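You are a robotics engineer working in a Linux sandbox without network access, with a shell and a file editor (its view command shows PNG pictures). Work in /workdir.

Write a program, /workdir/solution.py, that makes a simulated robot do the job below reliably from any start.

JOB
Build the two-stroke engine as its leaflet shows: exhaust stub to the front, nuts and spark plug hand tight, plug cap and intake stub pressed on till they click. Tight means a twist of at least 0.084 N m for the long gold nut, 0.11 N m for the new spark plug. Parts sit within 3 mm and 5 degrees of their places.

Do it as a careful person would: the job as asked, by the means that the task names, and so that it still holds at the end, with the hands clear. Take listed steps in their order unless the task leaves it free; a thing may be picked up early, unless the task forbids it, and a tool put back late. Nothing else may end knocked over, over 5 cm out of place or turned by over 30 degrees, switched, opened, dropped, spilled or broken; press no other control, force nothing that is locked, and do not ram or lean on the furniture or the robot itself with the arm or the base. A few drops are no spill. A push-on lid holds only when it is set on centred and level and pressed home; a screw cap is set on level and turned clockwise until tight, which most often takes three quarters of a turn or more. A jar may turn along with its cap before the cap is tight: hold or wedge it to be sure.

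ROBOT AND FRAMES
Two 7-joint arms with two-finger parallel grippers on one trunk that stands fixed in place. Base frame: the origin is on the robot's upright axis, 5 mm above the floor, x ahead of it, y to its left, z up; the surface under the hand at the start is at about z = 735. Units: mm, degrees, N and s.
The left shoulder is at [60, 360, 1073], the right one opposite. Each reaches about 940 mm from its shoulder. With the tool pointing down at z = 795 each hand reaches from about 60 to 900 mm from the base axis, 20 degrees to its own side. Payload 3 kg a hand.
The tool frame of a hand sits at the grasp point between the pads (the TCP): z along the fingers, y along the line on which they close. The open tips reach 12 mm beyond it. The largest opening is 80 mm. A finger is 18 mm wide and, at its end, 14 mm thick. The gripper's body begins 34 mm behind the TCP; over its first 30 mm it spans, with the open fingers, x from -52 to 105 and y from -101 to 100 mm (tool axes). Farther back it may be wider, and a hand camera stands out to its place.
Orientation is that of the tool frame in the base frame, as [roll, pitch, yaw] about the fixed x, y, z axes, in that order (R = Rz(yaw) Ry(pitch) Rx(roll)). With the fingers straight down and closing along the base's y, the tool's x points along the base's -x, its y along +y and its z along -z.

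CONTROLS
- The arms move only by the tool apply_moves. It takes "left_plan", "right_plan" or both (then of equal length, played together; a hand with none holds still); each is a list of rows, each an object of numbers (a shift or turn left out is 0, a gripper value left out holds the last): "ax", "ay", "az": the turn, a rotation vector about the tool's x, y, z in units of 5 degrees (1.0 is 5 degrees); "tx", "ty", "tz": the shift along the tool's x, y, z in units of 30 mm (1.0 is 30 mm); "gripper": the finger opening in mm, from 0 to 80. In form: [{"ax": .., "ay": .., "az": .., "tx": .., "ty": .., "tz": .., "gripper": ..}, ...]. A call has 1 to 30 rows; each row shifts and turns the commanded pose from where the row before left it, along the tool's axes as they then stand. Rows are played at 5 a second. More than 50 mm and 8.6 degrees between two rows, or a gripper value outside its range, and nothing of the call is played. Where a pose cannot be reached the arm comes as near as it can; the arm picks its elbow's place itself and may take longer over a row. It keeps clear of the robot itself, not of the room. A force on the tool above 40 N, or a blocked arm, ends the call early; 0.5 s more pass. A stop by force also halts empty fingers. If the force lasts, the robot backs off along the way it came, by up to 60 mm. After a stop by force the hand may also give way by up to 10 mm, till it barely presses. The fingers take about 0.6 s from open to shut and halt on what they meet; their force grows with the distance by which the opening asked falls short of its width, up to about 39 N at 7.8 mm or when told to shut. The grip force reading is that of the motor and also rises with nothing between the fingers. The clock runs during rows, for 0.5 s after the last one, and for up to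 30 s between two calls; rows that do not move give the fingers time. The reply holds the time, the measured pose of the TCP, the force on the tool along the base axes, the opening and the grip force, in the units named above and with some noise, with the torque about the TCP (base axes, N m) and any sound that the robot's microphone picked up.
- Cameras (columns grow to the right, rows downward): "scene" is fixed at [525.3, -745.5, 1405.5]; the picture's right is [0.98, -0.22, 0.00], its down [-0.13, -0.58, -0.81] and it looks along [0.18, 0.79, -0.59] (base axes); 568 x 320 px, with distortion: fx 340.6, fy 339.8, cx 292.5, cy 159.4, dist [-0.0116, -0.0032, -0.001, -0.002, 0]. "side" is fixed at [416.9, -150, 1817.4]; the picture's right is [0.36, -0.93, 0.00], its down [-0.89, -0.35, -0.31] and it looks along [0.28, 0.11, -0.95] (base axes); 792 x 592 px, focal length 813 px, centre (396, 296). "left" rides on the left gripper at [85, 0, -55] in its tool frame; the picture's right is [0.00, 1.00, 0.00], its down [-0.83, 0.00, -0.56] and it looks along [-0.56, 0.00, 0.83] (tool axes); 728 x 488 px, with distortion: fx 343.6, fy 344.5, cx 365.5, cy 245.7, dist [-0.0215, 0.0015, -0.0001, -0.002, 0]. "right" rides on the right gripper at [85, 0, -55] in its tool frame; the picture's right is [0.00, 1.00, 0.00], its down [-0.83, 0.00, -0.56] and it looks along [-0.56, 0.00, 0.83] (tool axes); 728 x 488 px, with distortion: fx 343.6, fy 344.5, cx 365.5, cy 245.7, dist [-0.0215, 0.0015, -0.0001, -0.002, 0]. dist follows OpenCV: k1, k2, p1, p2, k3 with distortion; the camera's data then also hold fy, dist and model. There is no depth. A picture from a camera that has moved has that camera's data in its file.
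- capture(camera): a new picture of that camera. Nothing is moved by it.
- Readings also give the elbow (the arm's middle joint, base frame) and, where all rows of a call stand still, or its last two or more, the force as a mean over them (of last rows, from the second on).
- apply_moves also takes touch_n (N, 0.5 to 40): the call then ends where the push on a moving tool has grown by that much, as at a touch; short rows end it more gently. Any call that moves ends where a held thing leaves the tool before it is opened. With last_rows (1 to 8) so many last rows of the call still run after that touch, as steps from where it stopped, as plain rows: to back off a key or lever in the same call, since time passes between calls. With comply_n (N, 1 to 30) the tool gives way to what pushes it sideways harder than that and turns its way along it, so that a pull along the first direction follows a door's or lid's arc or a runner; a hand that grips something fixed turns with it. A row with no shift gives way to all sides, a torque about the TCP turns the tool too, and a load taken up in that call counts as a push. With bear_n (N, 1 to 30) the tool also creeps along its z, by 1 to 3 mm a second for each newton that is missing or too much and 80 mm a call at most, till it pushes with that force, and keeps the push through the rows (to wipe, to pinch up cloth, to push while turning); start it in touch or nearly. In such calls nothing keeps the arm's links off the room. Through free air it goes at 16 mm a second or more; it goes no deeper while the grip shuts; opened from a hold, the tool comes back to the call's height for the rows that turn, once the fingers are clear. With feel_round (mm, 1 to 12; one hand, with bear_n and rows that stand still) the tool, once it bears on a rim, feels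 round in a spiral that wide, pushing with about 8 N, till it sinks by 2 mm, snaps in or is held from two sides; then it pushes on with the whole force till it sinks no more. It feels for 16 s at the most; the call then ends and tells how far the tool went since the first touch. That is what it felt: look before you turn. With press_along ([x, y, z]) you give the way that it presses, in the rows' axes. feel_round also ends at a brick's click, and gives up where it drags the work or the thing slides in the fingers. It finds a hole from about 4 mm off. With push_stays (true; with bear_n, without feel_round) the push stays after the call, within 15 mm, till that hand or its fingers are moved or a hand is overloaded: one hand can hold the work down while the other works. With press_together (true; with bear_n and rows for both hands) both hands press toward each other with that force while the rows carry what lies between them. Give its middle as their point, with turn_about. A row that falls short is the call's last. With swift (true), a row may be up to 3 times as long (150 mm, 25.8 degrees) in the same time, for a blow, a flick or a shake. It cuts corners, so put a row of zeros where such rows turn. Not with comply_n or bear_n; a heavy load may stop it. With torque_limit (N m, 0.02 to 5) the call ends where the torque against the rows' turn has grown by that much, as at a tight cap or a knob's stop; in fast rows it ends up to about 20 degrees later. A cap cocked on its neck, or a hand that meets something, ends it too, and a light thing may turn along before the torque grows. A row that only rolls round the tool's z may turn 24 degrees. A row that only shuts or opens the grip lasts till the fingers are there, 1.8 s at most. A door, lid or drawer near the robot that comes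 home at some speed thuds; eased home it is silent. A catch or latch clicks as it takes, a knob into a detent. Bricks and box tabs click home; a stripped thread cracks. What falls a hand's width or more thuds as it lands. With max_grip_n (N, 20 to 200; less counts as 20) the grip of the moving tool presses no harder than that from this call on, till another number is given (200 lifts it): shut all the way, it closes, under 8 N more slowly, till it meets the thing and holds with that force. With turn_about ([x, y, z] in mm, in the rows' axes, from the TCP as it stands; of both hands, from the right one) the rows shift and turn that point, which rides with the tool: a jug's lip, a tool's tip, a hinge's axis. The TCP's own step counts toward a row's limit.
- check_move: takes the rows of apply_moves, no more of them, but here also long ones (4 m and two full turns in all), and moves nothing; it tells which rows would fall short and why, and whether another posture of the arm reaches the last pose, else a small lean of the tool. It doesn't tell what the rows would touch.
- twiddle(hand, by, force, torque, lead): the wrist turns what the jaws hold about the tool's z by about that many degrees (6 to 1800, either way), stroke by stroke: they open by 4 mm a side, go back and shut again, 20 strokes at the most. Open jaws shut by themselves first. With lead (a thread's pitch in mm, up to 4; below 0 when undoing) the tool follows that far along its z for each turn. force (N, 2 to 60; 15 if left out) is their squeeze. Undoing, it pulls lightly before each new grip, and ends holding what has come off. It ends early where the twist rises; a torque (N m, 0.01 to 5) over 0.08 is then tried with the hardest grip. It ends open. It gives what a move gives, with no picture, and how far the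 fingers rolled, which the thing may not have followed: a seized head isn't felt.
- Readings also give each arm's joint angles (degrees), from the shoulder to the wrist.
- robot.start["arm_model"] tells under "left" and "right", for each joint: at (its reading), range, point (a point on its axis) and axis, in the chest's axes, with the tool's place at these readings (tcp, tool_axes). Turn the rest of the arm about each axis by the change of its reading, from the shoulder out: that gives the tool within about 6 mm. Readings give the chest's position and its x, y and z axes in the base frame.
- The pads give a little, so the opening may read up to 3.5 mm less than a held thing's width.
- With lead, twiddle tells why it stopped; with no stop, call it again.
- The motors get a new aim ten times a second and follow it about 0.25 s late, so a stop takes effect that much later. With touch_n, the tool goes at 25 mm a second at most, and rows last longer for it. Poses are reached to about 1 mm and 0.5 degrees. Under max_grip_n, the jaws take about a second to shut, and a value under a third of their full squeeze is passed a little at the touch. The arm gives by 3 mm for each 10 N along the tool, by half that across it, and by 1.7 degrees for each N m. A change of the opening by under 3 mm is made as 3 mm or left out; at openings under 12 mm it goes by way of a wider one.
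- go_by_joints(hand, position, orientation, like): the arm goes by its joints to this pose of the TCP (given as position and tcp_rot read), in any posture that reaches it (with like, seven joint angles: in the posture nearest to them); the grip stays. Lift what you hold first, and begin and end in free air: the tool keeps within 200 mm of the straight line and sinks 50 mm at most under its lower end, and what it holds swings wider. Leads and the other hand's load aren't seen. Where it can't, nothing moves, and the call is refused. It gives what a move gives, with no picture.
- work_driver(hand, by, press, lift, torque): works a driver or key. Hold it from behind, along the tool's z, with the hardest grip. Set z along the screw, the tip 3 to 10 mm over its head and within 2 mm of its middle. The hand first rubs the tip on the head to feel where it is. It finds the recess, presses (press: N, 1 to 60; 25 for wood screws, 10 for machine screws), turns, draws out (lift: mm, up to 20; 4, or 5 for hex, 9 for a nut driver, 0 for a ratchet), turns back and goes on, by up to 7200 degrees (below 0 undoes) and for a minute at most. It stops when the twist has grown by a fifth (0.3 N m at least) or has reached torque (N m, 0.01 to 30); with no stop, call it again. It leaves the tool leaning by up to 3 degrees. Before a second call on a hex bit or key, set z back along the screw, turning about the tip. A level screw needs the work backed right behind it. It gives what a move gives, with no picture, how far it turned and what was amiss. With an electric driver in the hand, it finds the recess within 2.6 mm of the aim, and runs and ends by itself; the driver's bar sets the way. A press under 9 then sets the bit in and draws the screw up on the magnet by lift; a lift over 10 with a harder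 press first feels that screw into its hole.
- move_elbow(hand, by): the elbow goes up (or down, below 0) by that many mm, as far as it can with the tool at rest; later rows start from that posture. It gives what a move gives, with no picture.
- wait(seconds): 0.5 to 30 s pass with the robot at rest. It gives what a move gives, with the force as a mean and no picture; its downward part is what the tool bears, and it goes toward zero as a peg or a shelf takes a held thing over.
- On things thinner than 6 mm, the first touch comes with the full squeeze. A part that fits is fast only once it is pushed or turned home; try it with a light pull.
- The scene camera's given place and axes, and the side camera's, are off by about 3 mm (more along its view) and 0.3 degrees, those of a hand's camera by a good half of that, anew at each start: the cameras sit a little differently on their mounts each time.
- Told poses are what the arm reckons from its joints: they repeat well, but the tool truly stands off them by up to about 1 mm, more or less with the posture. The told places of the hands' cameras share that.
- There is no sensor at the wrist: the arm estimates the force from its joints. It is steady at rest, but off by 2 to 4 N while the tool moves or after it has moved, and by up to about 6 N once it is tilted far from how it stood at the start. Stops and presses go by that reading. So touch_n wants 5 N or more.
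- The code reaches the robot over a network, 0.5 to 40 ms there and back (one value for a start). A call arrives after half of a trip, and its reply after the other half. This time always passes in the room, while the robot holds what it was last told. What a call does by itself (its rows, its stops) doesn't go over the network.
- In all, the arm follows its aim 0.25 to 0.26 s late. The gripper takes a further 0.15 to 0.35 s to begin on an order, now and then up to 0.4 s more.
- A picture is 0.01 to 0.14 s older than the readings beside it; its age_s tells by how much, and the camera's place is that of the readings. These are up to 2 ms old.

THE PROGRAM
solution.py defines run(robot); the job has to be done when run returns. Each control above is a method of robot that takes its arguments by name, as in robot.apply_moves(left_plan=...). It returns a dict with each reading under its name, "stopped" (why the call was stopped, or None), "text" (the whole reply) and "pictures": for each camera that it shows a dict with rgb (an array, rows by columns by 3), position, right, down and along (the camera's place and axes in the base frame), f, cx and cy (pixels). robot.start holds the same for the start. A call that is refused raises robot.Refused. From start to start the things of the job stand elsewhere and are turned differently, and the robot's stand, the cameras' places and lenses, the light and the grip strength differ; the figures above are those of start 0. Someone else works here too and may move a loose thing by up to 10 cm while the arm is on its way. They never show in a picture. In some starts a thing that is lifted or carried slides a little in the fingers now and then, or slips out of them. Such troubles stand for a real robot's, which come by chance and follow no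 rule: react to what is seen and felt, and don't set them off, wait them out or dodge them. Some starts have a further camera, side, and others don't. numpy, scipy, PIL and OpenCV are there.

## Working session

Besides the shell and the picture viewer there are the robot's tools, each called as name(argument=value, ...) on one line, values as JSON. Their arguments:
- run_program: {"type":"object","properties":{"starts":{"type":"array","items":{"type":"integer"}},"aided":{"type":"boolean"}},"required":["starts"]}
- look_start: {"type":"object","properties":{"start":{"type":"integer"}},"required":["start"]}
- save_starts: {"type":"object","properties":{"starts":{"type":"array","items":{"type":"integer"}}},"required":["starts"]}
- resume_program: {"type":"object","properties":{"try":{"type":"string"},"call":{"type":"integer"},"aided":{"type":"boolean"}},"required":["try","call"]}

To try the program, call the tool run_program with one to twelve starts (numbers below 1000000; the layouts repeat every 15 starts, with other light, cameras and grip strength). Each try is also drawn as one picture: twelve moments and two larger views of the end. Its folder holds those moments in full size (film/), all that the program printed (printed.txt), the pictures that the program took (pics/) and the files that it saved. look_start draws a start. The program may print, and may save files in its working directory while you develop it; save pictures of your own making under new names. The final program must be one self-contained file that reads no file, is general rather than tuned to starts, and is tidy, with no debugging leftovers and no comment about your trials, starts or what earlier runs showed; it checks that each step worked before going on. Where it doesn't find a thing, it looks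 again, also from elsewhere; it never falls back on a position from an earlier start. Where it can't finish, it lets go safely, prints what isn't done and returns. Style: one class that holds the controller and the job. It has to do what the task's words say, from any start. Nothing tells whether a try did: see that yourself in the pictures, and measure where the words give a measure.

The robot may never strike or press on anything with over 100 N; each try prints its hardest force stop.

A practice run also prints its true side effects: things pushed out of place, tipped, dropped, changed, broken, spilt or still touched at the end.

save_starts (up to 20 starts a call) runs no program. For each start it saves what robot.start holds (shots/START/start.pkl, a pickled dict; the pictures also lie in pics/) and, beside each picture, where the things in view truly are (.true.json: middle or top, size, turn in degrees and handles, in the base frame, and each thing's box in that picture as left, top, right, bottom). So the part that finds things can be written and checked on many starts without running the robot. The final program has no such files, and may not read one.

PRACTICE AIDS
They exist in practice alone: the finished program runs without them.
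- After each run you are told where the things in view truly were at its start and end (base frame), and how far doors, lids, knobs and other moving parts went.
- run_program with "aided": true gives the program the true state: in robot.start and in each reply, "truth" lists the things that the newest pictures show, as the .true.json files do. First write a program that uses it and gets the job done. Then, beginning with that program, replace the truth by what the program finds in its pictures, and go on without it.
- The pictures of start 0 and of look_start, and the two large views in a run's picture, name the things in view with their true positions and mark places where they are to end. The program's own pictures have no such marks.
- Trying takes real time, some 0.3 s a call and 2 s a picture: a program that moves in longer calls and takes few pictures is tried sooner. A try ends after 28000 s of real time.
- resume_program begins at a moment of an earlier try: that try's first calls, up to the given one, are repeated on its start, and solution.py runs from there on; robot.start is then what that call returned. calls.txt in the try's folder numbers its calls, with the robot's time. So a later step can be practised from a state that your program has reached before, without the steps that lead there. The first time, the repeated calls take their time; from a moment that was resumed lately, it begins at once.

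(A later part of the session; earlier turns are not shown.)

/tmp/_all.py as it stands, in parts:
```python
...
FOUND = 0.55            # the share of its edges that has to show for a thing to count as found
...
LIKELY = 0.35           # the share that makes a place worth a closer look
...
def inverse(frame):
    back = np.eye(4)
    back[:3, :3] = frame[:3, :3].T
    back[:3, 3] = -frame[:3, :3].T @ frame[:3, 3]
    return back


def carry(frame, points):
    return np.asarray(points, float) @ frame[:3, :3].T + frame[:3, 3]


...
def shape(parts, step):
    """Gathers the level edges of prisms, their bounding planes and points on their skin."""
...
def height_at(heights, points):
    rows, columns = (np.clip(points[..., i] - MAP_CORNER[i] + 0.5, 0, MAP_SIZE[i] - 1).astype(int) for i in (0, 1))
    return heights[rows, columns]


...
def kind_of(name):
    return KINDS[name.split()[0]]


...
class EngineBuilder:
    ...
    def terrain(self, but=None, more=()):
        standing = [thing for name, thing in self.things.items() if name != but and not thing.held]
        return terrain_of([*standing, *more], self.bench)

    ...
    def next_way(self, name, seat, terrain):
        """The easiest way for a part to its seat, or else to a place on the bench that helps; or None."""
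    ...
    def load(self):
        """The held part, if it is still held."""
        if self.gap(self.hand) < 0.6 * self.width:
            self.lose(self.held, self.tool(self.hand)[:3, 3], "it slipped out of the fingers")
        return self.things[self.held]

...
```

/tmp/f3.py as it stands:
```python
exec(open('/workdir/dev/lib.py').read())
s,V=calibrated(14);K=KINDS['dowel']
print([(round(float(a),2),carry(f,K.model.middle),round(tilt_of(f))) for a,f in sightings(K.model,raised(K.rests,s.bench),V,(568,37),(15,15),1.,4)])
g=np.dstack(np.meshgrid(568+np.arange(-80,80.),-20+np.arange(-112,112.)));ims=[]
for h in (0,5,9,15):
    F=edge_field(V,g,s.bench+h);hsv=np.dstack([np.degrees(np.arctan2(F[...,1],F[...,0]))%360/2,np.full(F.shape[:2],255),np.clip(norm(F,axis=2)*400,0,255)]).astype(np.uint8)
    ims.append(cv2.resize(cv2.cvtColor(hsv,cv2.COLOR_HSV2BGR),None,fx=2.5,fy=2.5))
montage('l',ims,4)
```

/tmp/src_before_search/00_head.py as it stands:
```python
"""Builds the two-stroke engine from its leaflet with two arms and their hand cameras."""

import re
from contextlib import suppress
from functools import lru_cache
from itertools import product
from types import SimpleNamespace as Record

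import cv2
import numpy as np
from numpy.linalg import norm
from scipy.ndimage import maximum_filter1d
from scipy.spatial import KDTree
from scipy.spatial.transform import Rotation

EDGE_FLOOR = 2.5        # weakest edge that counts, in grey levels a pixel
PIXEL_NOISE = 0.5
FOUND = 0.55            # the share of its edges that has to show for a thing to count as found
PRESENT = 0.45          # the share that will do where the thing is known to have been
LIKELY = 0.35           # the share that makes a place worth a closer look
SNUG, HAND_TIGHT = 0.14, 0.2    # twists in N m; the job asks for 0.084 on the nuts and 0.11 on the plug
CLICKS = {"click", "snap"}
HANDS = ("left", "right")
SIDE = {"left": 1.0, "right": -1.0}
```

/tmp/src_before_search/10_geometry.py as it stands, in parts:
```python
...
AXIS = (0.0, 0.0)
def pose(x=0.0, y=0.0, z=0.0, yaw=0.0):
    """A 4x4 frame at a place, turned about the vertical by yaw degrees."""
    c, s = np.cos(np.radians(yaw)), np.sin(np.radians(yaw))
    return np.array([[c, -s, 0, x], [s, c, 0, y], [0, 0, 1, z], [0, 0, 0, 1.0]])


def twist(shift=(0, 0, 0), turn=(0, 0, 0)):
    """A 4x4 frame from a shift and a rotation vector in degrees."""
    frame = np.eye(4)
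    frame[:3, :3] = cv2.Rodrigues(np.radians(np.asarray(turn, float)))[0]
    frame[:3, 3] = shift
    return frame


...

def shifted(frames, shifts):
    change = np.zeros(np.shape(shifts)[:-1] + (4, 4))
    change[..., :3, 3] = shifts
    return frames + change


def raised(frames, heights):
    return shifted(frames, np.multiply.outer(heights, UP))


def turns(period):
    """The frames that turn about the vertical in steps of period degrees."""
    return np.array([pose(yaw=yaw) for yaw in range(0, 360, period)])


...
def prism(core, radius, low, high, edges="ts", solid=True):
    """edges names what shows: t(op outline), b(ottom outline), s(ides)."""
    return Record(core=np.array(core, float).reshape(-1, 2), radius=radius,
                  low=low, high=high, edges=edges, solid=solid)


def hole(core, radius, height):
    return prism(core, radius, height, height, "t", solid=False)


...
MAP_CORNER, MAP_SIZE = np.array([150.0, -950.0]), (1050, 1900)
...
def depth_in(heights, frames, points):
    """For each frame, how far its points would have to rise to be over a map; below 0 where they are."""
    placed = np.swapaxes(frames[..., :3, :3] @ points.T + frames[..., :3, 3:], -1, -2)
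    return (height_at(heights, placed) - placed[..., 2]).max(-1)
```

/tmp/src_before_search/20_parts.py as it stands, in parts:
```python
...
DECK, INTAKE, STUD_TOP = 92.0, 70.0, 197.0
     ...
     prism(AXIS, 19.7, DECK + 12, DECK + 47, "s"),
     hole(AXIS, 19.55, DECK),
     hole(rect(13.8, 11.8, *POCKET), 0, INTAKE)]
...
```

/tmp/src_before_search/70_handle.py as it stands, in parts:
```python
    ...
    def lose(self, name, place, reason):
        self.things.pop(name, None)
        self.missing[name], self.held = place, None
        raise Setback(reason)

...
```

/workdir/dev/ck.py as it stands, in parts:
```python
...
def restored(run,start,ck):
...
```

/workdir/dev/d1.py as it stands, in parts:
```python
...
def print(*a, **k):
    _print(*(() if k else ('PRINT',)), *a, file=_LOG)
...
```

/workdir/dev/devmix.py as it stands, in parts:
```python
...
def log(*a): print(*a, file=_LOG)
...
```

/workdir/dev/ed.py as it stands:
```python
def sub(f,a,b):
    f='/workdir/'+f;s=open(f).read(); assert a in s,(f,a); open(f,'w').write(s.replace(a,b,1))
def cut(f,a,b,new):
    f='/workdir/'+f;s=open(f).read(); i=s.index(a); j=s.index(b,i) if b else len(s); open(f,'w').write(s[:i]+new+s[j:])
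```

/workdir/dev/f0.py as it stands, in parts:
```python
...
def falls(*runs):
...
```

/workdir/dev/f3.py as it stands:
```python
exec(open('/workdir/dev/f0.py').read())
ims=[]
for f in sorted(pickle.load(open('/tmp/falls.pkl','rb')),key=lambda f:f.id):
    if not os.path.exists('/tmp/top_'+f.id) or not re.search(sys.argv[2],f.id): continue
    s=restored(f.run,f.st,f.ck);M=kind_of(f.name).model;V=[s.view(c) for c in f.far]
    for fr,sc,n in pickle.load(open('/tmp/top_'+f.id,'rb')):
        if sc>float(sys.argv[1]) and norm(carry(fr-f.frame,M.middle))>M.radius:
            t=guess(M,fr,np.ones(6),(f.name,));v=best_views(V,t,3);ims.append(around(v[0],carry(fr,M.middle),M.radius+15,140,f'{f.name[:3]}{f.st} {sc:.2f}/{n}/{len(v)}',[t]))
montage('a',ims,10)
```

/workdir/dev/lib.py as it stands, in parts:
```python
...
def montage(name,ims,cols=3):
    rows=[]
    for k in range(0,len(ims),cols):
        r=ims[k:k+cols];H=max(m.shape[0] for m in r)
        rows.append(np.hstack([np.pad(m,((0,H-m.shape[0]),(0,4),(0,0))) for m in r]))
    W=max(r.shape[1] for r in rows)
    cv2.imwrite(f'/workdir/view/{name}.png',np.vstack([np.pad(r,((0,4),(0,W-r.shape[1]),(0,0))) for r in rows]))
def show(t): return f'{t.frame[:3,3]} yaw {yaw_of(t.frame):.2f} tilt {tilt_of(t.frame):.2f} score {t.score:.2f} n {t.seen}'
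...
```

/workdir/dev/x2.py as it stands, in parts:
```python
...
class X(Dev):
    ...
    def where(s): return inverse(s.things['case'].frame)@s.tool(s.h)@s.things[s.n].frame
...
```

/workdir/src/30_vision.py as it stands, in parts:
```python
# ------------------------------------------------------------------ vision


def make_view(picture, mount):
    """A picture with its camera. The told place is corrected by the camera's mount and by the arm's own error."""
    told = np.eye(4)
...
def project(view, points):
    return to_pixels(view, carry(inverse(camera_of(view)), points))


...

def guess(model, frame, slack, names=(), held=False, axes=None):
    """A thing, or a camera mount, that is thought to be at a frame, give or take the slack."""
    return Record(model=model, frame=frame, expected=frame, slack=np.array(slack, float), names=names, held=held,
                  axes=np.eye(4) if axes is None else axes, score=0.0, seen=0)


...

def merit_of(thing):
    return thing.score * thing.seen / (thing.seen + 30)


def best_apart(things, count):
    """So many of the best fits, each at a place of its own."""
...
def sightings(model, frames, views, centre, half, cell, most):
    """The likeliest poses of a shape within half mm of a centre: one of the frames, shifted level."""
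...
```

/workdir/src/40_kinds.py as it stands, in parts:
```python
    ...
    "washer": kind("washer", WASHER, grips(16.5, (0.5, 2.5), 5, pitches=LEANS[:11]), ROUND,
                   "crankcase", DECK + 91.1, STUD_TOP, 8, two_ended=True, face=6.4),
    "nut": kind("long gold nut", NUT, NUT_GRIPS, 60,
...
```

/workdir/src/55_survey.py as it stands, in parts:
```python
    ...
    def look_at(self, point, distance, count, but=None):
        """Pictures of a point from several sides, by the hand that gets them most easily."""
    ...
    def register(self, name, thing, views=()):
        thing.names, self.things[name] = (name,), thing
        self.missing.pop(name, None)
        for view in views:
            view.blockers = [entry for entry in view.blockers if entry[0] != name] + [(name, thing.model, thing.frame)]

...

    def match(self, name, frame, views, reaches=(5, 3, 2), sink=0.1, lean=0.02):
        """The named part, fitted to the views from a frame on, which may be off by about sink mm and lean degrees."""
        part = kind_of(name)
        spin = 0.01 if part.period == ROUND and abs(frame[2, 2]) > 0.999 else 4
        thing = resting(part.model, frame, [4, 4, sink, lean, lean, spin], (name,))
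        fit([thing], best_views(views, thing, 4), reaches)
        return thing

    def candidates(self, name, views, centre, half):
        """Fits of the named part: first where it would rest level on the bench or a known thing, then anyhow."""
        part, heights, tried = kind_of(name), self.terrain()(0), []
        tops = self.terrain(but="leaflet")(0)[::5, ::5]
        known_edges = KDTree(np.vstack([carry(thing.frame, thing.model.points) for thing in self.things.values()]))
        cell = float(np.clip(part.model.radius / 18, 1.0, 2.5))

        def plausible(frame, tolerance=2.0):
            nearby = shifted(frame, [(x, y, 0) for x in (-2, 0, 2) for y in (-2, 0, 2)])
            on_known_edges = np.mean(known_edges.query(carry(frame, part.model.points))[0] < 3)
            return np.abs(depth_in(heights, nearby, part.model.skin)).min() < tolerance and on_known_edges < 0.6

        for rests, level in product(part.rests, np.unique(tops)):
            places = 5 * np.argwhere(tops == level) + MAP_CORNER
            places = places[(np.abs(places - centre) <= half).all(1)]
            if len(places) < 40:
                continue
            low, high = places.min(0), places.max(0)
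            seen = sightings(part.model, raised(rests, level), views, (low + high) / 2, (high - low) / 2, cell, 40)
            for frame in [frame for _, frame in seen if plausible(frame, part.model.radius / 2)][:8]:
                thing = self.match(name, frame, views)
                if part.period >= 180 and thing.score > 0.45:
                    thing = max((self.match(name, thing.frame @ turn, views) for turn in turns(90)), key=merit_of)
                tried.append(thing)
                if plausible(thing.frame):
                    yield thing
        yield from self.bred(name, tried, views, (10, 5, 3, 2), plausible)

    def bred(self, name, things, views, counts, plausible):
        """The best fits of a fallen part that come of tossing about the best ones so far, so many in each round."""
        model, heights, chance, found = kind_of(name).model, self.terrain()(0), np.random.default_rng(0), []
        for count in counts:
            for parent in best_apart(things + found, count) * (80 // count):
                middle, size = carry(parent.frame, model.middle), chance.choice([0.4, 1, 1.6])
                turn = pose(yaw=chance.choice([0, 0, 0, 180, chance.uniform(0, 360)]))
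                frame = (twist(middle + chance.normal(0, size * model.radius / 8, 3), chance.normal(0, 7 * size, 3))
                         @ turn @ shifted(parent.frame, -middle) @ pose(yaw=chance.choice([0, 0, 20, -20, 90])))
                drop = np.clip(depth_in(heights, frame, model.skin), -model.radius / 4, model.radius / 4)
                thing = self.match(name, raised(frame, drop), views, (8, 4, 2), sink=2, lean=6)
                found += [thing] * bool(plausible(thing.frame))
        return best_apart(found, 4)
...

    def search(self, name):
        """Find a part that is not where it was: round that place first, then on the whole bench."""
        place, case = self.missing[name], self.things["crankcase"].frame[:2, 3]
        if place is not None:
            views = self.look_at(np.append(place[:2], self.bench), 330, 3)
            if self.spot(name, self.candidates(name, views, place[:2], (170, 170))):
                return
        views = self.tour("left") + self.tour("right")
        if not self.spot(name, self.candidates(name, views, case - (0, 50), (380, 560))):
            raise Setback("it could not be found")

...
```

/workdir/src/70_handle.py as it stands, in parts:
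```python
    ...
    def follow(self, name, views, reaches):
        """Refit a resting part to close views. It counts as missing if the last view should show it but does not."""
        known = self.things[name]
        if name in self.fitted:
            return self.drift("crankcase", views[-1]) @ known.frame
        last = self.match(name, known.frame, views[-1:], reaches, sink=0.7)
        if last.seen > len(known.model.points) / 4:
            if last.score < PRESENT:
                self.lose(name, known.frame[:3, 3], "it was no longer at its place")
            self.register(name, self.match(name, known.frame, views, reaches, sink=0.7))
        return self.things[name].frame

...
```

View /workdir/view/a.png

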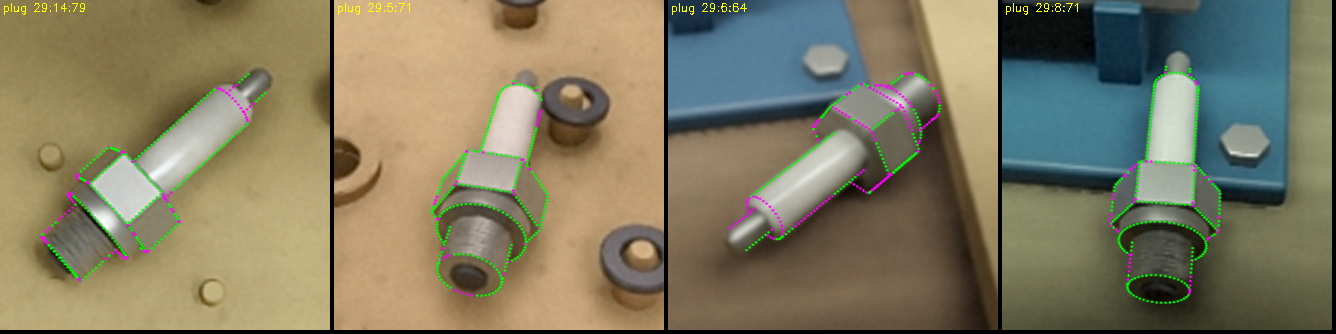

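```bash
cd /workdir && export OMP_NUM_THREADS=1; sed -i 's/around(v\[0\]/around((v+V)[0]/' dev/f3.py; python3 dev/f3.py .62 .
```

```text
(no output)
```

View /workdir/view/a.png

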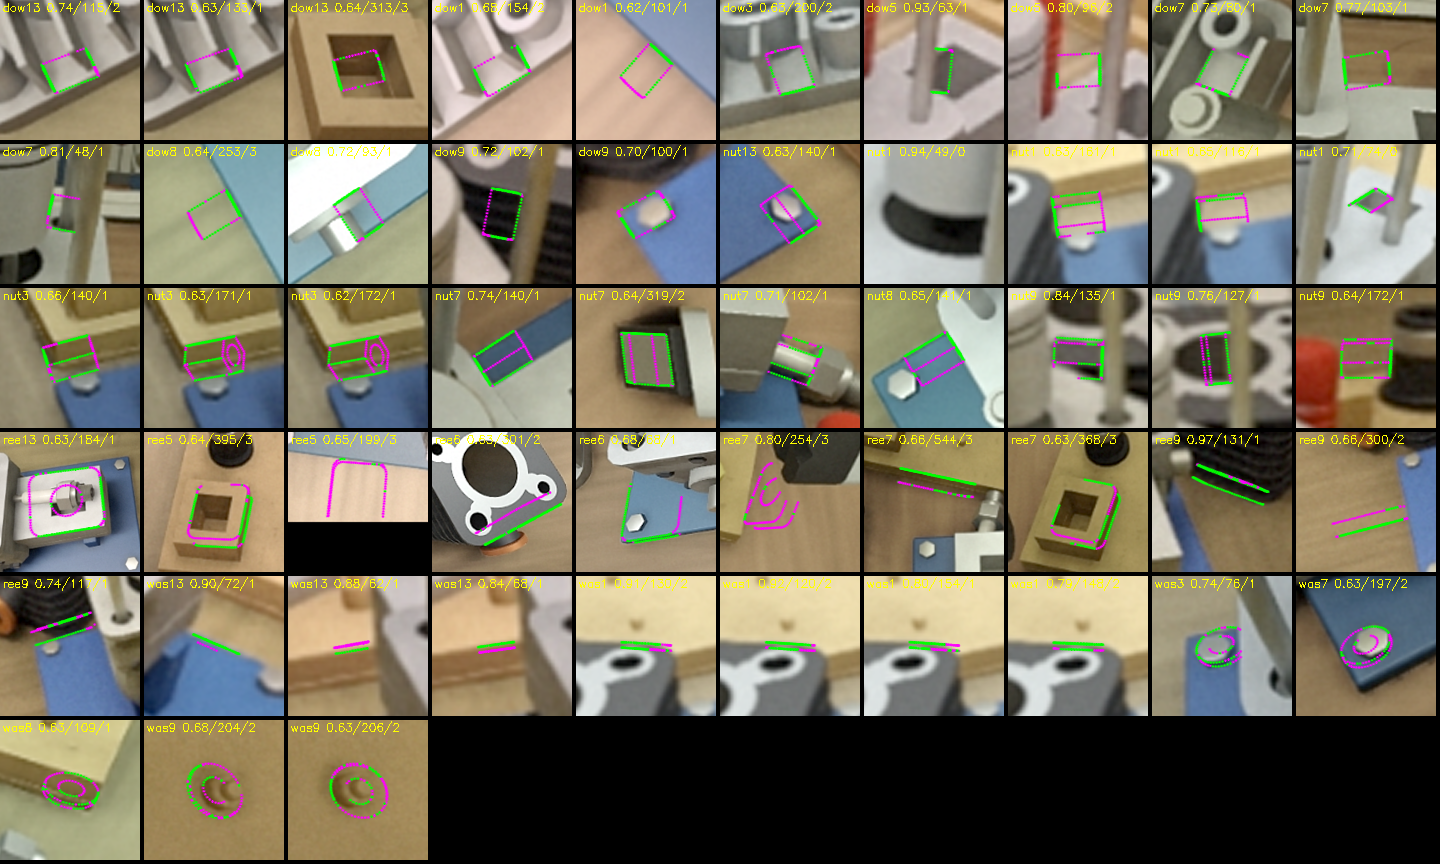

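```bash
cd /workdir && export OMP_NUM_THREADS=1; python3 - <<'E'
exec(open('dev/ed.py').read())
sub('src/30_vision.py','''def guess(''','''def odd_pixels(view, name, place):
    """How much each pixel stands out from the open surface round it, as a part at a place would; NaN on known things."""
    size = 3 * kind_of(name).model.radius * view.focal[0] / norm(view.told[:3, 3] - place)
    change = np.log((view.smooth + 12) / (cv2.medianBlur(view.rgb, int(min(size, 200)) | 1) + np.float32(12)))
    odd = np.clip(np.abs(change.mean(2)) / 0.45 + np.ptp(change, axis=2) / 0.2 - 0.5, 0, 1)
    known = np.zeros(odd.shape, np.uint8)
    blocks = [(carry(frame, points), i == 0 and other in ("crankcase", "board", "rack"))
              for other, model, frame in view.blockers if other != name for i, points in enumerate(model.skins)]
    for points, floor in sorted(blocks, key=lambda block: block[0][:, 2].max()):
        for value, some in [(1, points)] + [(0, points[points[:, 2] > points[:, 2].max() - 1])] * floor:
            cv2.fillConvexPoly(known, cv2.convexHull(np.round(project(view, some)).astype(np.int32)), value)
    return np.where(cv2.dilate(known, np.ones((3, 3))), np.nan, odd)


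def oddness_in(views, name, place):
    """A function that tells for points, from 0 to 1, how much something unknown shows at them."""
    maps = [np.pad(odd_pixels(view, name, place), 1, constant_values=np.nan) for view in views]

    def oddness(points):
        pixels = [np.clip(project(view, points) + 1.5, 0, np.array(odd.shape[::-1]) - 1).astype(int)
                  for view, odd in zip(views, maps)]
        values = np.array([odd[at[..., 1], at[..., 0]] for odd, at in zip(maps, pixels)])
        return (np.nansum(values, 0) + 0.06) / (np.isfinite(values).sum(0) + 0.4)

    return oddness


def guess(''')
E
cat > /tmp/a.py <<'E'
exec(open('/workdir/dev/f0.py').read())
ims=[]
for f in pickle.load(open('/tmp/falls.pkl','rb')):
    if f.id in('copper 29:8:472','dowel 29:7:452','dowel 29:8:265','plug 29:2:74','plug 29:6:64','washer 29:8:434','nut 29:13:425','cap 29:9:135','dowel 29:13:268','reed 29:7:190','green 29:1:320','dowel 29:5:318'):
        s=restored(f.run,f.st,f.ck);V=[s.view(c) for c in f.far];c=np.append(s.missing[f.name][:2],s.bench);t0=time.time()
        o=oddness_in(V,f.name,c);g=np.dstack(np.meshgrid(*[x+np.arange(-220,220,2.) for x in c[:2]]));g=np.dstack([g,height_at(s.terrain()(0),g)+4]);m=o(g);dt=time.time()-t0
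        im=cv2.cvtColor(cv2.resize((m*255).astype(np.uint8),None,fx=1.2,fy=1.2),cv2.COLOR_GRAY2BGR);cv2.putText(im,f.id,(2,11),0,.4,(0,255,255),1)
        if f.true: cv2.circle(im,tuple(((np.array(f.true[0])-c)[:2]*.6+132).astype(int)),int(kind_of(f.name).model.radius*.6+8),(0,0,255))
        ims.append(im)
montage('a',ims,4);print(dt)
E
python3 /tmp/a.py
```

```text
0.14333510398864746
```

View /workdir/view/a.png

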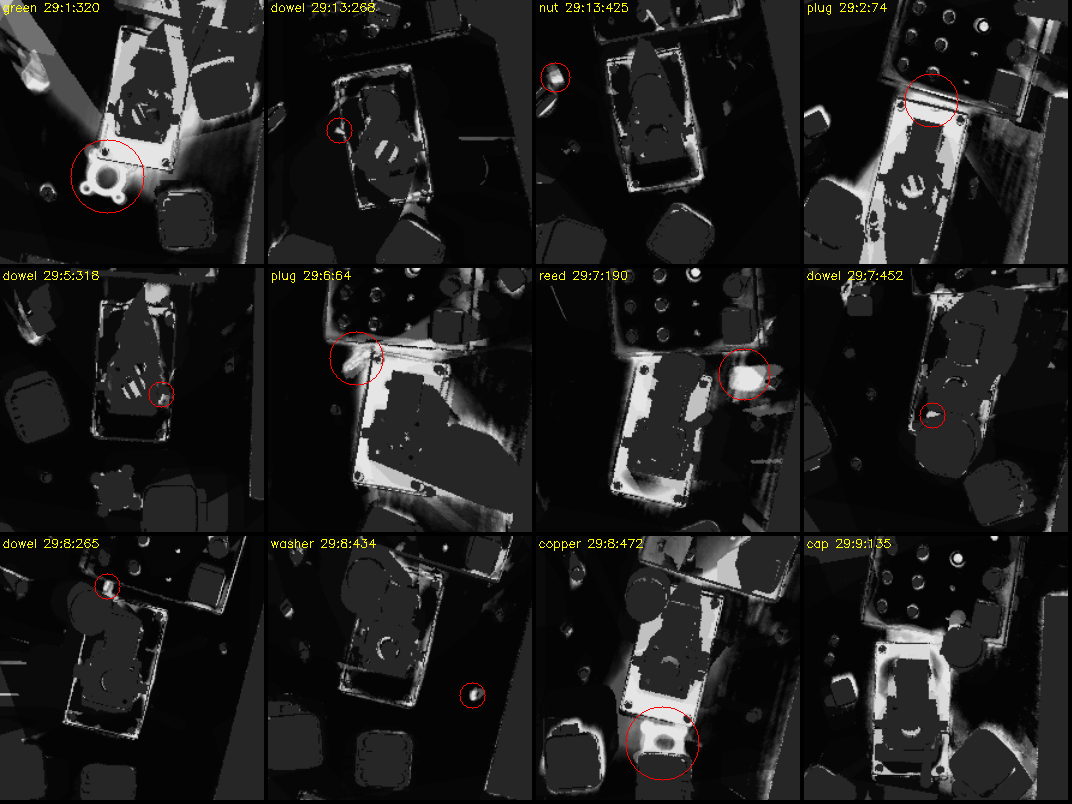

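```bash
cd /workdir && export OMP_NUM_THREADS=1; python3 - <<'E'
exec(open('dev/ed.py').read())
cut('src/30_vision.py','def odd_pixels','    def oddness(points)','''def odd_pixels(view, name):
    """How much each pixel stands out from the open surface that it lies on; NaN where other known things show."""
    surfaces = np.zeros(view.rgb.shape[:2], np.uint8)
    blocks = [(carry(frame, points), FLOORS.index(other) if i == 0 and other in FLOORS else None)
              for other, model, frame in view.blockers if other != name for i, points in enumerate(model.skins)]
    for points, floor in sorted(blocks, key=lambda block: block[0][:, 2].max()):
        for value, some in [(255, points)] + [(floor, points[points[:, 2] > points[:, 2].max() - 1])] * bool(floor):
            cv2.fillConvexPoly(surfaces, cv2.convexHull(np.round(project(view, some)).astype(np.int32)), value)
    surfaces[cv2.morphologyEx(surfaces, cv2.MORPH_GRADIENT, np.ones((5, 5))) > 0] = 255
    colours, odd = np.log(view.smooth + 12), np.full(surfaces.shape, np.nan)
    for surface in (surfaces == value for value in np.unique(surfaces[surfaces < 255])):
        usual = overall = np.median(colours[surface], 0)
        for size in (121, 61, 61):
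            change = colours - usual
            change = np.abs(change.mean(2)) / 0.45 + np.ptp(change, axis=2) / 0.2
            weights = surface / (1 + change ** 2)
            usual = ((cv2.blur(colours * weights[..., None], (size, size)) + 1e-4 * overall)
                     / (cv2.blur(weights, (size, size)) + 1e-4)[..., None])
        odd[surface] = np.clip(change[surface] - 0.5, 0, 1)
    return odd


def oddness_in(views, name):
    """A function that tells for points, from 0 to 1, how much the named part or something unknown shows at them."""
    maps = [np.pad(odd_pixels(view, name), 1, constant_values=np.nan) for view in views]

''')
sub('src/30_vision.py','''- vision

''','''- vision

FLOORS = ("bench", "crankcase", "board", "rack")    # the things with a wide, plain top on which a part may land

''')
E
sed -i 's/oddness_in(V,f.name,c)/oddness_in(V,f.name)/' /tmp/a.py; python3 /tmp/a.py
```

```text
0.9465596675872803
```

View /workdir/view/a.png

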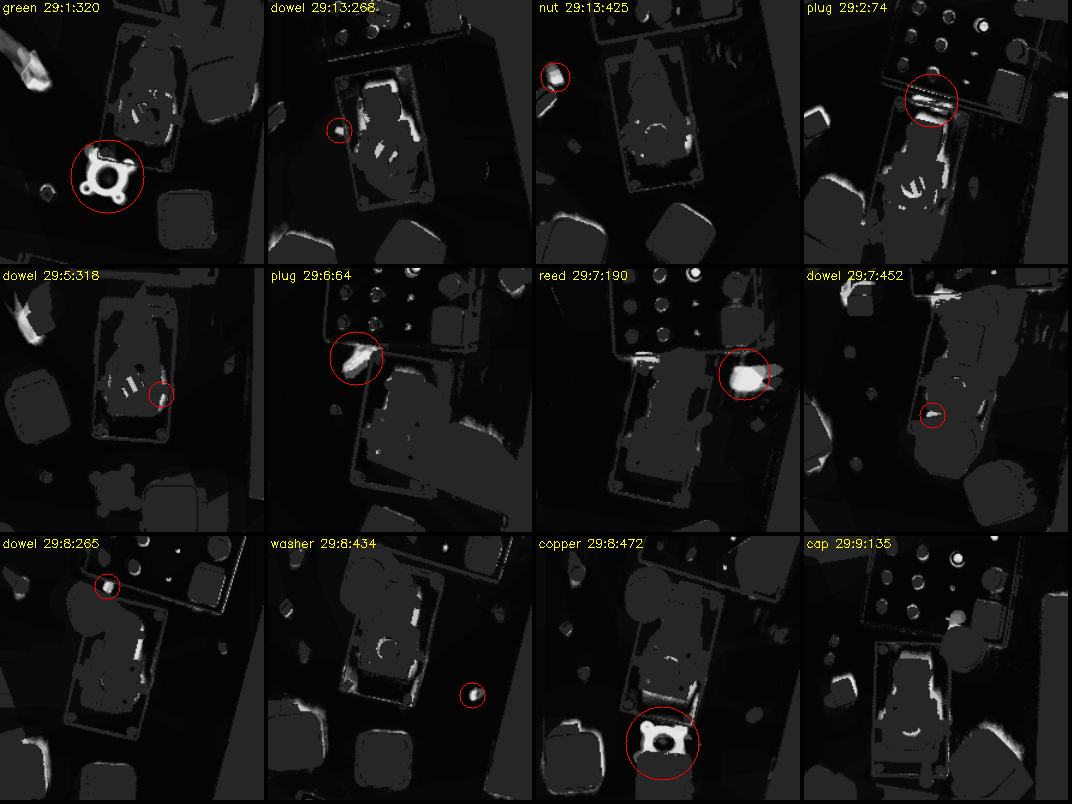

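```bash
cd /workdir && export OMP_NUM_THREADS=1; python3 - <<'E'
exec(open('dev/ed.py').read())
sub('src/20_parts.py','''     hole(AXIS, 19.55, DECK),''','''     prism(AXIS, 12, DECK, DECK + 12, ""),
     hole(AXIS, 19.55, DECK),''')
sub('src/40_kinds.py','STUD_TOP, 8, two_ended=True, face=6.4)','STUD_TOP, 8, [(0, 90, 0)], two_ended=True, face=6.4)')
cut('src/55_survey.py','    def candidates(self','    def search(self','''    def candidates(self, name, views, centre, half):
        """Fits of the named part: first where it would rest level on the bench or a known thing, then anyhow."""
        part, heights = kind_of(name), self.terrain()(0)
        tops = self.terrain(but="leaflet")(0)[::5, ::5]
        known_edges = KDTree(np.vstack([carry(thing.frame, thing.model.points) for thing in self.things.values()]))
        cell = float(np.clip(part.model.radius / 18, 1.0, 2.5))

        def plausible(frame):
            nearby = shifted(frame, [(x, y, 0) for x in (-2, 2) for y in (-2, 2)])
            on_known_edges = np.mean(known_edges.query(carry(frame, part.model.points))[0] < 3)
            return np.abs(depth_in(heights, nearby, part.model.skin)).min() < 1.5 and on_known_edges < 0.6

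        for rests, level in product(part.rests, np.unique(tops)):
            places = 5 * np.argwhere(tops == level) + MAP_CORNER
            places = places[(np.abs(places - centre) <= half).all(1)]
            if len(places) < 30:
                continue
            low, high = places.min(0), places.max(0)
            seen = sightings(part.model, raised(rests, level), views, (low + high) / 2, (high - low) / 2, cell, 40)
            for frame in [frame for score, frame in seen if score > 0.17 and plausible(frame)][:6]:
                thing = self.match(name, frame, views)
                if part.period >= 180 and thing.score > 0.45:
                    thing = max((self.match(name, thing.frame @ turn, views) for turn in turns(90)), key=merit_of)
                yield thing
        yield from self.odd_ones(name, views, centre, half, 6)

    def odd_ones(self, name, views, centre, half, count):
        """Fits of a part that may lie anyhow, at so many of the places where something unknown shows."""
        part, heights, oddness = kind_of(name), self.terrain(but=name)(0), oddness_in(views, name)
        model, chance = part.model, np.random.default_rng(0)
        points = chance.permutation(model.skin)[:150]
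        grid = centre + np.dstack(np.mgrid[-half[0]:half[0]:2, -half[1]:half[1]:2])
        ground = cv2.GaussianBlur(oddness(np.dstack([grid, height_at(heights, grid) + 4])), (0, 0), model.radius / 4)
        peaks = (ground == cv2.dilate(ground, np.ones((9, 9)))) & (ground > 0.17)

        def tossed(frames, leans, scatter):
            steps = chance.normal(0, scatter, (len(frames), 6)) * np.r_[[model.radius / 4] * 3, 1, 1, 8]
            steps[:, 3:5] *= 2 * leans[:, None]
            frames = shifted(frames @ twist(model.middle), steps[:, :3])
            frames[:, :3, :3] = Rotation.from_rotvec(steps[:, 3:], degrees=True).as_matrix() @ frames[:, :3, :3]
            frames = frames @ twist(-model.middle)
            frames = raised(frames, depth_in(heights, frames, points))
            return frames, oddness(placed(frames, points)).mean(1)

        def judged(frame, lean):
            thing = self.match(name, frame, views, (8, 4, 2), 0.1 + lean / 3, lean)
            thing.score += 0.4 * min(oddness(carry(thing.frame, points)).mean(), 0.6) - 0.16 - lean / 100
            return thing

        for place in grid[peaks][np.argsort(-ground[peaks])[:count]]:
            frames = np.vstack([chance.choice(rests, 4800 // len(part.rests)) for rests in part.rests])
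            leans = chance.choice([0.02, 6], len(frames))
            frames, rates = tossed(shifted(frames, (*place, 0) - placed(frames, [model.middle])[:, 0]), leans, 1)
            best = np.argsort(-rates)[:60]
            frames, rates, leans = frames[best], rates[best], leans[best]
            for scatter in np.geomspace(0.6, 0.15, 60):
                trials, rated = tossed(frames, leans, scatter)
                frames[rated > rates], rates = trials[rated > rates], np.maximum(rated, rates)
            thing = max(map(judged, frames, leans), key=merit_of)
            spins = {60: (15, 30, 45), 180: (90,), 360: (90, 180, 270)}.get(part.period, ())
            yield max([thing] + [judged(thing.frame @ pose(yaw=spin), thing.slack[3]) for spin in spins], key=merit_of)

    def spot(self, name, candidates, views=(), sure=0.7):
        """Accept the first sure fit of a part, or else take a closer look at the best. Tells whether it is found."""
        doubtful = []
        for thing in candidates:
            if thing.score > sure and thing.seen > len(thing.model.points) and not leaning(thing):
                self.register(name, thing, views)
                return True
            doubtful += [thing] * int(thing.score > LIKELY)
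        for thing in best_apart(doubtful, 4):
            middle = carry(thing.frame, thing.model.middle)
            closer = self.look_at(middle, 190, 2)
            thing = max(self.match(name, thing.frame, closer, (8, 4, 2), *thing.slack[2:4]),
                        *self.odd_ones(name, closer, middle[:2], [thing.model.radius + 10] * 2, 1), key=merit_of)
            if thing.score > FOUND:
                self.register(name, thing, views)
                return True
        return False

''')
sub('src/55_survey.py','''thing = max(self.match(name, thing.frame, closer, (8, 4, 2), *thing.slack[2:4]),
                        *self.odd_ones(name, closer, middle[:2], [thing.model.radius + 10] * 2, 1), key=merit_of)''','''thing = max([self.match(name, thing.frame, closer, (8, 4, 2), *thing.slack[2:4]),
                         *self.odd_ones(name, closer, middle[:2], [thing.model.radius + 10] * 2, 1)], key=merit_of)''')
sub('src/10_geometry.py','''def shifted(''','''def placed(frames, points):
    """The points as each of the frames carries them."""
    return np.swapaxes(frames[..., :3, :3] @ np.transpose(points) + frames[..., :3, 3:], -1, -2)


def shifted(''')
sub('src/10_geometry.py','''    placed = np.swapaxes(frames[..., :3, :3] @ points.T + frames[..., :3, 3:], -1, -2)
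    return (height_at(heights, placed) - placed[..., 2]).max(-1)''','''    points = placed(frames, points)
    return (height_at(heights, points) - points[..., 2]).max(-1)''')
sub('src/30_vision.py','def merit_of','''def leaning(thing):
    """Whether a thing was found to lie aslant."""
    return thing.slack[3] > 1


def merit_of''')
E
time python3 dev/f2.py "^(?!head)"
```

```text
53 39
dowel 29:13:268 z5 t90 d101 true 0.65/1v rank 0 0.66 false 0.50 12s
dowel 29:5:318 z16 t180 d48 true 0.77/2v MISS false 0.57 12s
dowel 29:7:452 z13 t90 d26 true 0.78/2v rank 3 0.42 false 0.54 10s
green 29:9:474 z82 t61 d34 true 0.73/3v MISS false 0.36 12s
nut 29:9:356 z80 t0 d1 true 0.71/3v rank 0 0.69 false 0.61 19s
plug 29:13:69 z77 t91 d71 true 0.62/2v rank 0 0.49 false 0.36 19s
plug 29:2:74 z11 t90 d52 true 0.64/3v MISS false 0.47 24s
plug 29:3:60 z103 t90 d29 true 0.72/1v MISS false 0.30 19s
plug 29:7:71 z14 t78 d130 true 0.63/1v MISS false 0.23 14s
plug 29:8:71 z14 t79 d119 true 0.67/3v rank 0 0.70 false 0.29 21s
plug 29:9:74 z11 t104 d129 true 0.67/2v rank 0 0.54 false 0.37 26s
washer 29:1:272 z95 t0 d66 true 0.71/1v MISS false 1.00 12s
washer 29:7:359 z72 t0 d64 true 0.82/2v rank 10 0.83 false 1.00 13s
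washer 29:9:415 z72 t0 d62 true 0.84/3v rank 1 0.83 false 0.98 15s
real	6m54.966s
user	13m32.299s
sys	0m4.967s
```

```bash
cd /workdir && export OMP_NUM_THREADS=1; python3 - <<'E'
exec(open('dev/ed.py').read())
sub('src/55_survey.py','product(part.rests, np.unique(tops))','product(part.rests[:1 if part.face else None], np.unique(tops))')
sub('src/55_survey.py','and not leaning(thing):','and abs(thing.frame[2, 2]) > 0.9999:')
cut('src/30_vision.py','def leaning','def merit_of','')
cut('src/70_handle.py','        last = self.match(name, known.frame, views[-1:]','        return self.things[name].frame','''        slack = 0.7, min(known.slack[3] ** 3 / 50, 3)
        last = self.match(name, known.frame, views[-1:], reaches, *slack)
        if last.seen > len(known.model.points) / 4:
            if last.score < PRESENT and oddness_in(views[-1:], name)(carry(last.frame, last.model.skin)).mean() < 0.3:
                self.lose(name, known.frame[:3, 3], "it was no longer at its place")
            self.register(name, self.match(name, known.frame, views, reaches, *slack))
''')
sub('src/70_handle.py','slack = 0.7, min(known.slack[3] ** 3 / 50, 3)','slack = 0.7, ASLANT if known.slack[3] == ASLANT else LEVEL')
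sub('src/55_survey.py','sink=0.1, lean=0.02','sink=0.1, lean=LEVEL')
sub('src/55_survey.py','[0.02, 6]','[LEVEL, ASLANT]')
sub('src/00_head.py','SNUG,','LEVEL, ASLANT = 0.02, 6.0   # the degrees by which a fit may tip a part that rests level, or that leans on something\nSNUG,')
E
cat > dev/f4.py <<'E'
exec(open('/workdir/dev/f0.py').read())
from multiprocessing import Pool
def job(f):
    s=restored(f.run,f.st,f.ck);part=kind_of(f.name);s.things={k:t for k,t in s.things.items() if 'junk' not in k}
    fr=raised(f.frame,np.clip(depth_in(s.terrain()(0),f.frame,part.model.skin),-1,1));s.register(f.name,guess(part.model,fr,np.ones(6)));t0=time.time()
    w=s.next_way(f.name,None,s.terrain(but=f.name));mid=carry(inverse(s.things['crankcase'].frame)@f.frame,part.model.middle)
    return f'{f.id} {mid.round()} t{f.true[2]} '+(f'c{w.cost-7*w.detour:.0f} det{w.detour}'+' CR'*bool(w.cramped) if w else 'NONE'),bool(w and w.cost-7*w.detour<8 and w.detour==1)
F=[f for f in pickle.load(open('/tmp/falls.pkl','rb')) if f.frame is not None and re.search(sys.argv[1],f.id)]
with Pool(2) as p: R=p.map(job,F,1)
print(len(R),sum(o for r,o in R))
for r,o in sorted(R):
    if not o: print(r)
E
time python3 dev/f4.py .
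```

```text
58 20
copper 29:13:505 [-75. 174.   3.] t180 NONE
copper 29:8:472 [-124.   20.   19.] t155 NONE
dowel 29:13:268 [ 49. -71.   5.] t90 c12 det2 CR
dowel 29:1:197 [64. 34. 16.] t0 NONE
dowel 29:3:158 [ 26. -57.  17.] t0 c11 det1 CR
dowel 29:5:318 [-10.  48.  16.] t180 NONE
dowel 29:6:245 [   7. -320.    7.] t90 c3 det2
dowel 29:7:452 [-55. -27.  13.] t90 NONE
dowel 29:8:265 [151. -40.   5.] t90 c6 det2 CR
green 29:5:289 [-174.  -19.   -1.] t0 NONE
green 29:7:419 [-96.   5.   9.] t171 NONE
head 29:13:600 [-98.  10.  22.] t170 NONE
head 29:1:351 [-155.  109.   15.] t180 NONE
head 29:7:510 [ -59. -408.   17.] t84 NONE
head 29:9:511 [-230. -323.   13.] t180 NONE
nut 29:13:425 [ 125. -149.    7.] t90 c3 det2
nut 29:6:308 [ 135. -110.    7.] t90 c6 det2 CR
plug 29:13:69 [72.  3. 77.] t91 c5 det2 CR
plug 29:14:79 [239.  44.  24.] t90 c2 det2
plug 29:2:74 [144.  -4.  11.] t90 c6 det2 CR
plug 29:3:60 [ 27.  14. 103.] t90 c3 det2
plug 29:5:71 [304. -14.  25.] t90 c4 det2
plug 29:6:64 [120. -88.  12.] t90 c7 det2 CR
plug 29:7:71 [135.   9.  14.] t78 c5 det2 CR
plug 29:8:71 [107. -63.  14.] t79 c7 det2 CR
plug 29:9:74 [132.  83.  11.] t104 c7 det2 CR
reed 29:13:242 [227.  36.  31.] t180 NONE
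reed 29:14:163 [ -60. -144.   21.] t172 c5 det4 CR
reed 29:5:132 [160.  18.  10.] t56 c10 det1 CR
reed 29:6:179 [225. 201.  11.] t56 c8 det2 CR
reed 29:7:190 [152. 115.  11.] t56 c8 det1 CR
reed 29:8:176 [ 152. -101.   18.] t70 c10 det1 CR
reed 29:9:190 [  25. -148.   11.] t56 c11 det1
washer 29:13:481 [ 8. 81.  2.] t0 NONE
washer 29:1:272 [37. 20. 95.] t0 c8 det2 CR
washer 29:3:234 [107. -54.   9.] t0 NONE
washer 29:8:434 [-44. 156.   8.] t90 c5 det2 CR
washer 29:9:415 [65. 14. 72.] t0 c10 det3 CR
real	4m29.580s
user	8m6.259s
sys	0m28.579s
```

```bash
cd /workdir && wc -l src/* && cat dev/mk.sh
```

```text
   26 src/00_head.py
  267 src/10_geometry.py
  103 src/20_parts.py
  300 src/30_vision.py
  120 src/40_kinds.py
  257 src/50_arms.py
  202 src/55_survey.py
  156 src/60_plan.py
  202 src/70_handle.py
  170 src/80_job.py
 1803 total
#!/bin/bash
# mk.sh [dev files]: builds solution.py
cd /workdir; cat src/*.py "$@" > solution.py; python3 -m py_compile solution.py && wc -l solution.py
```

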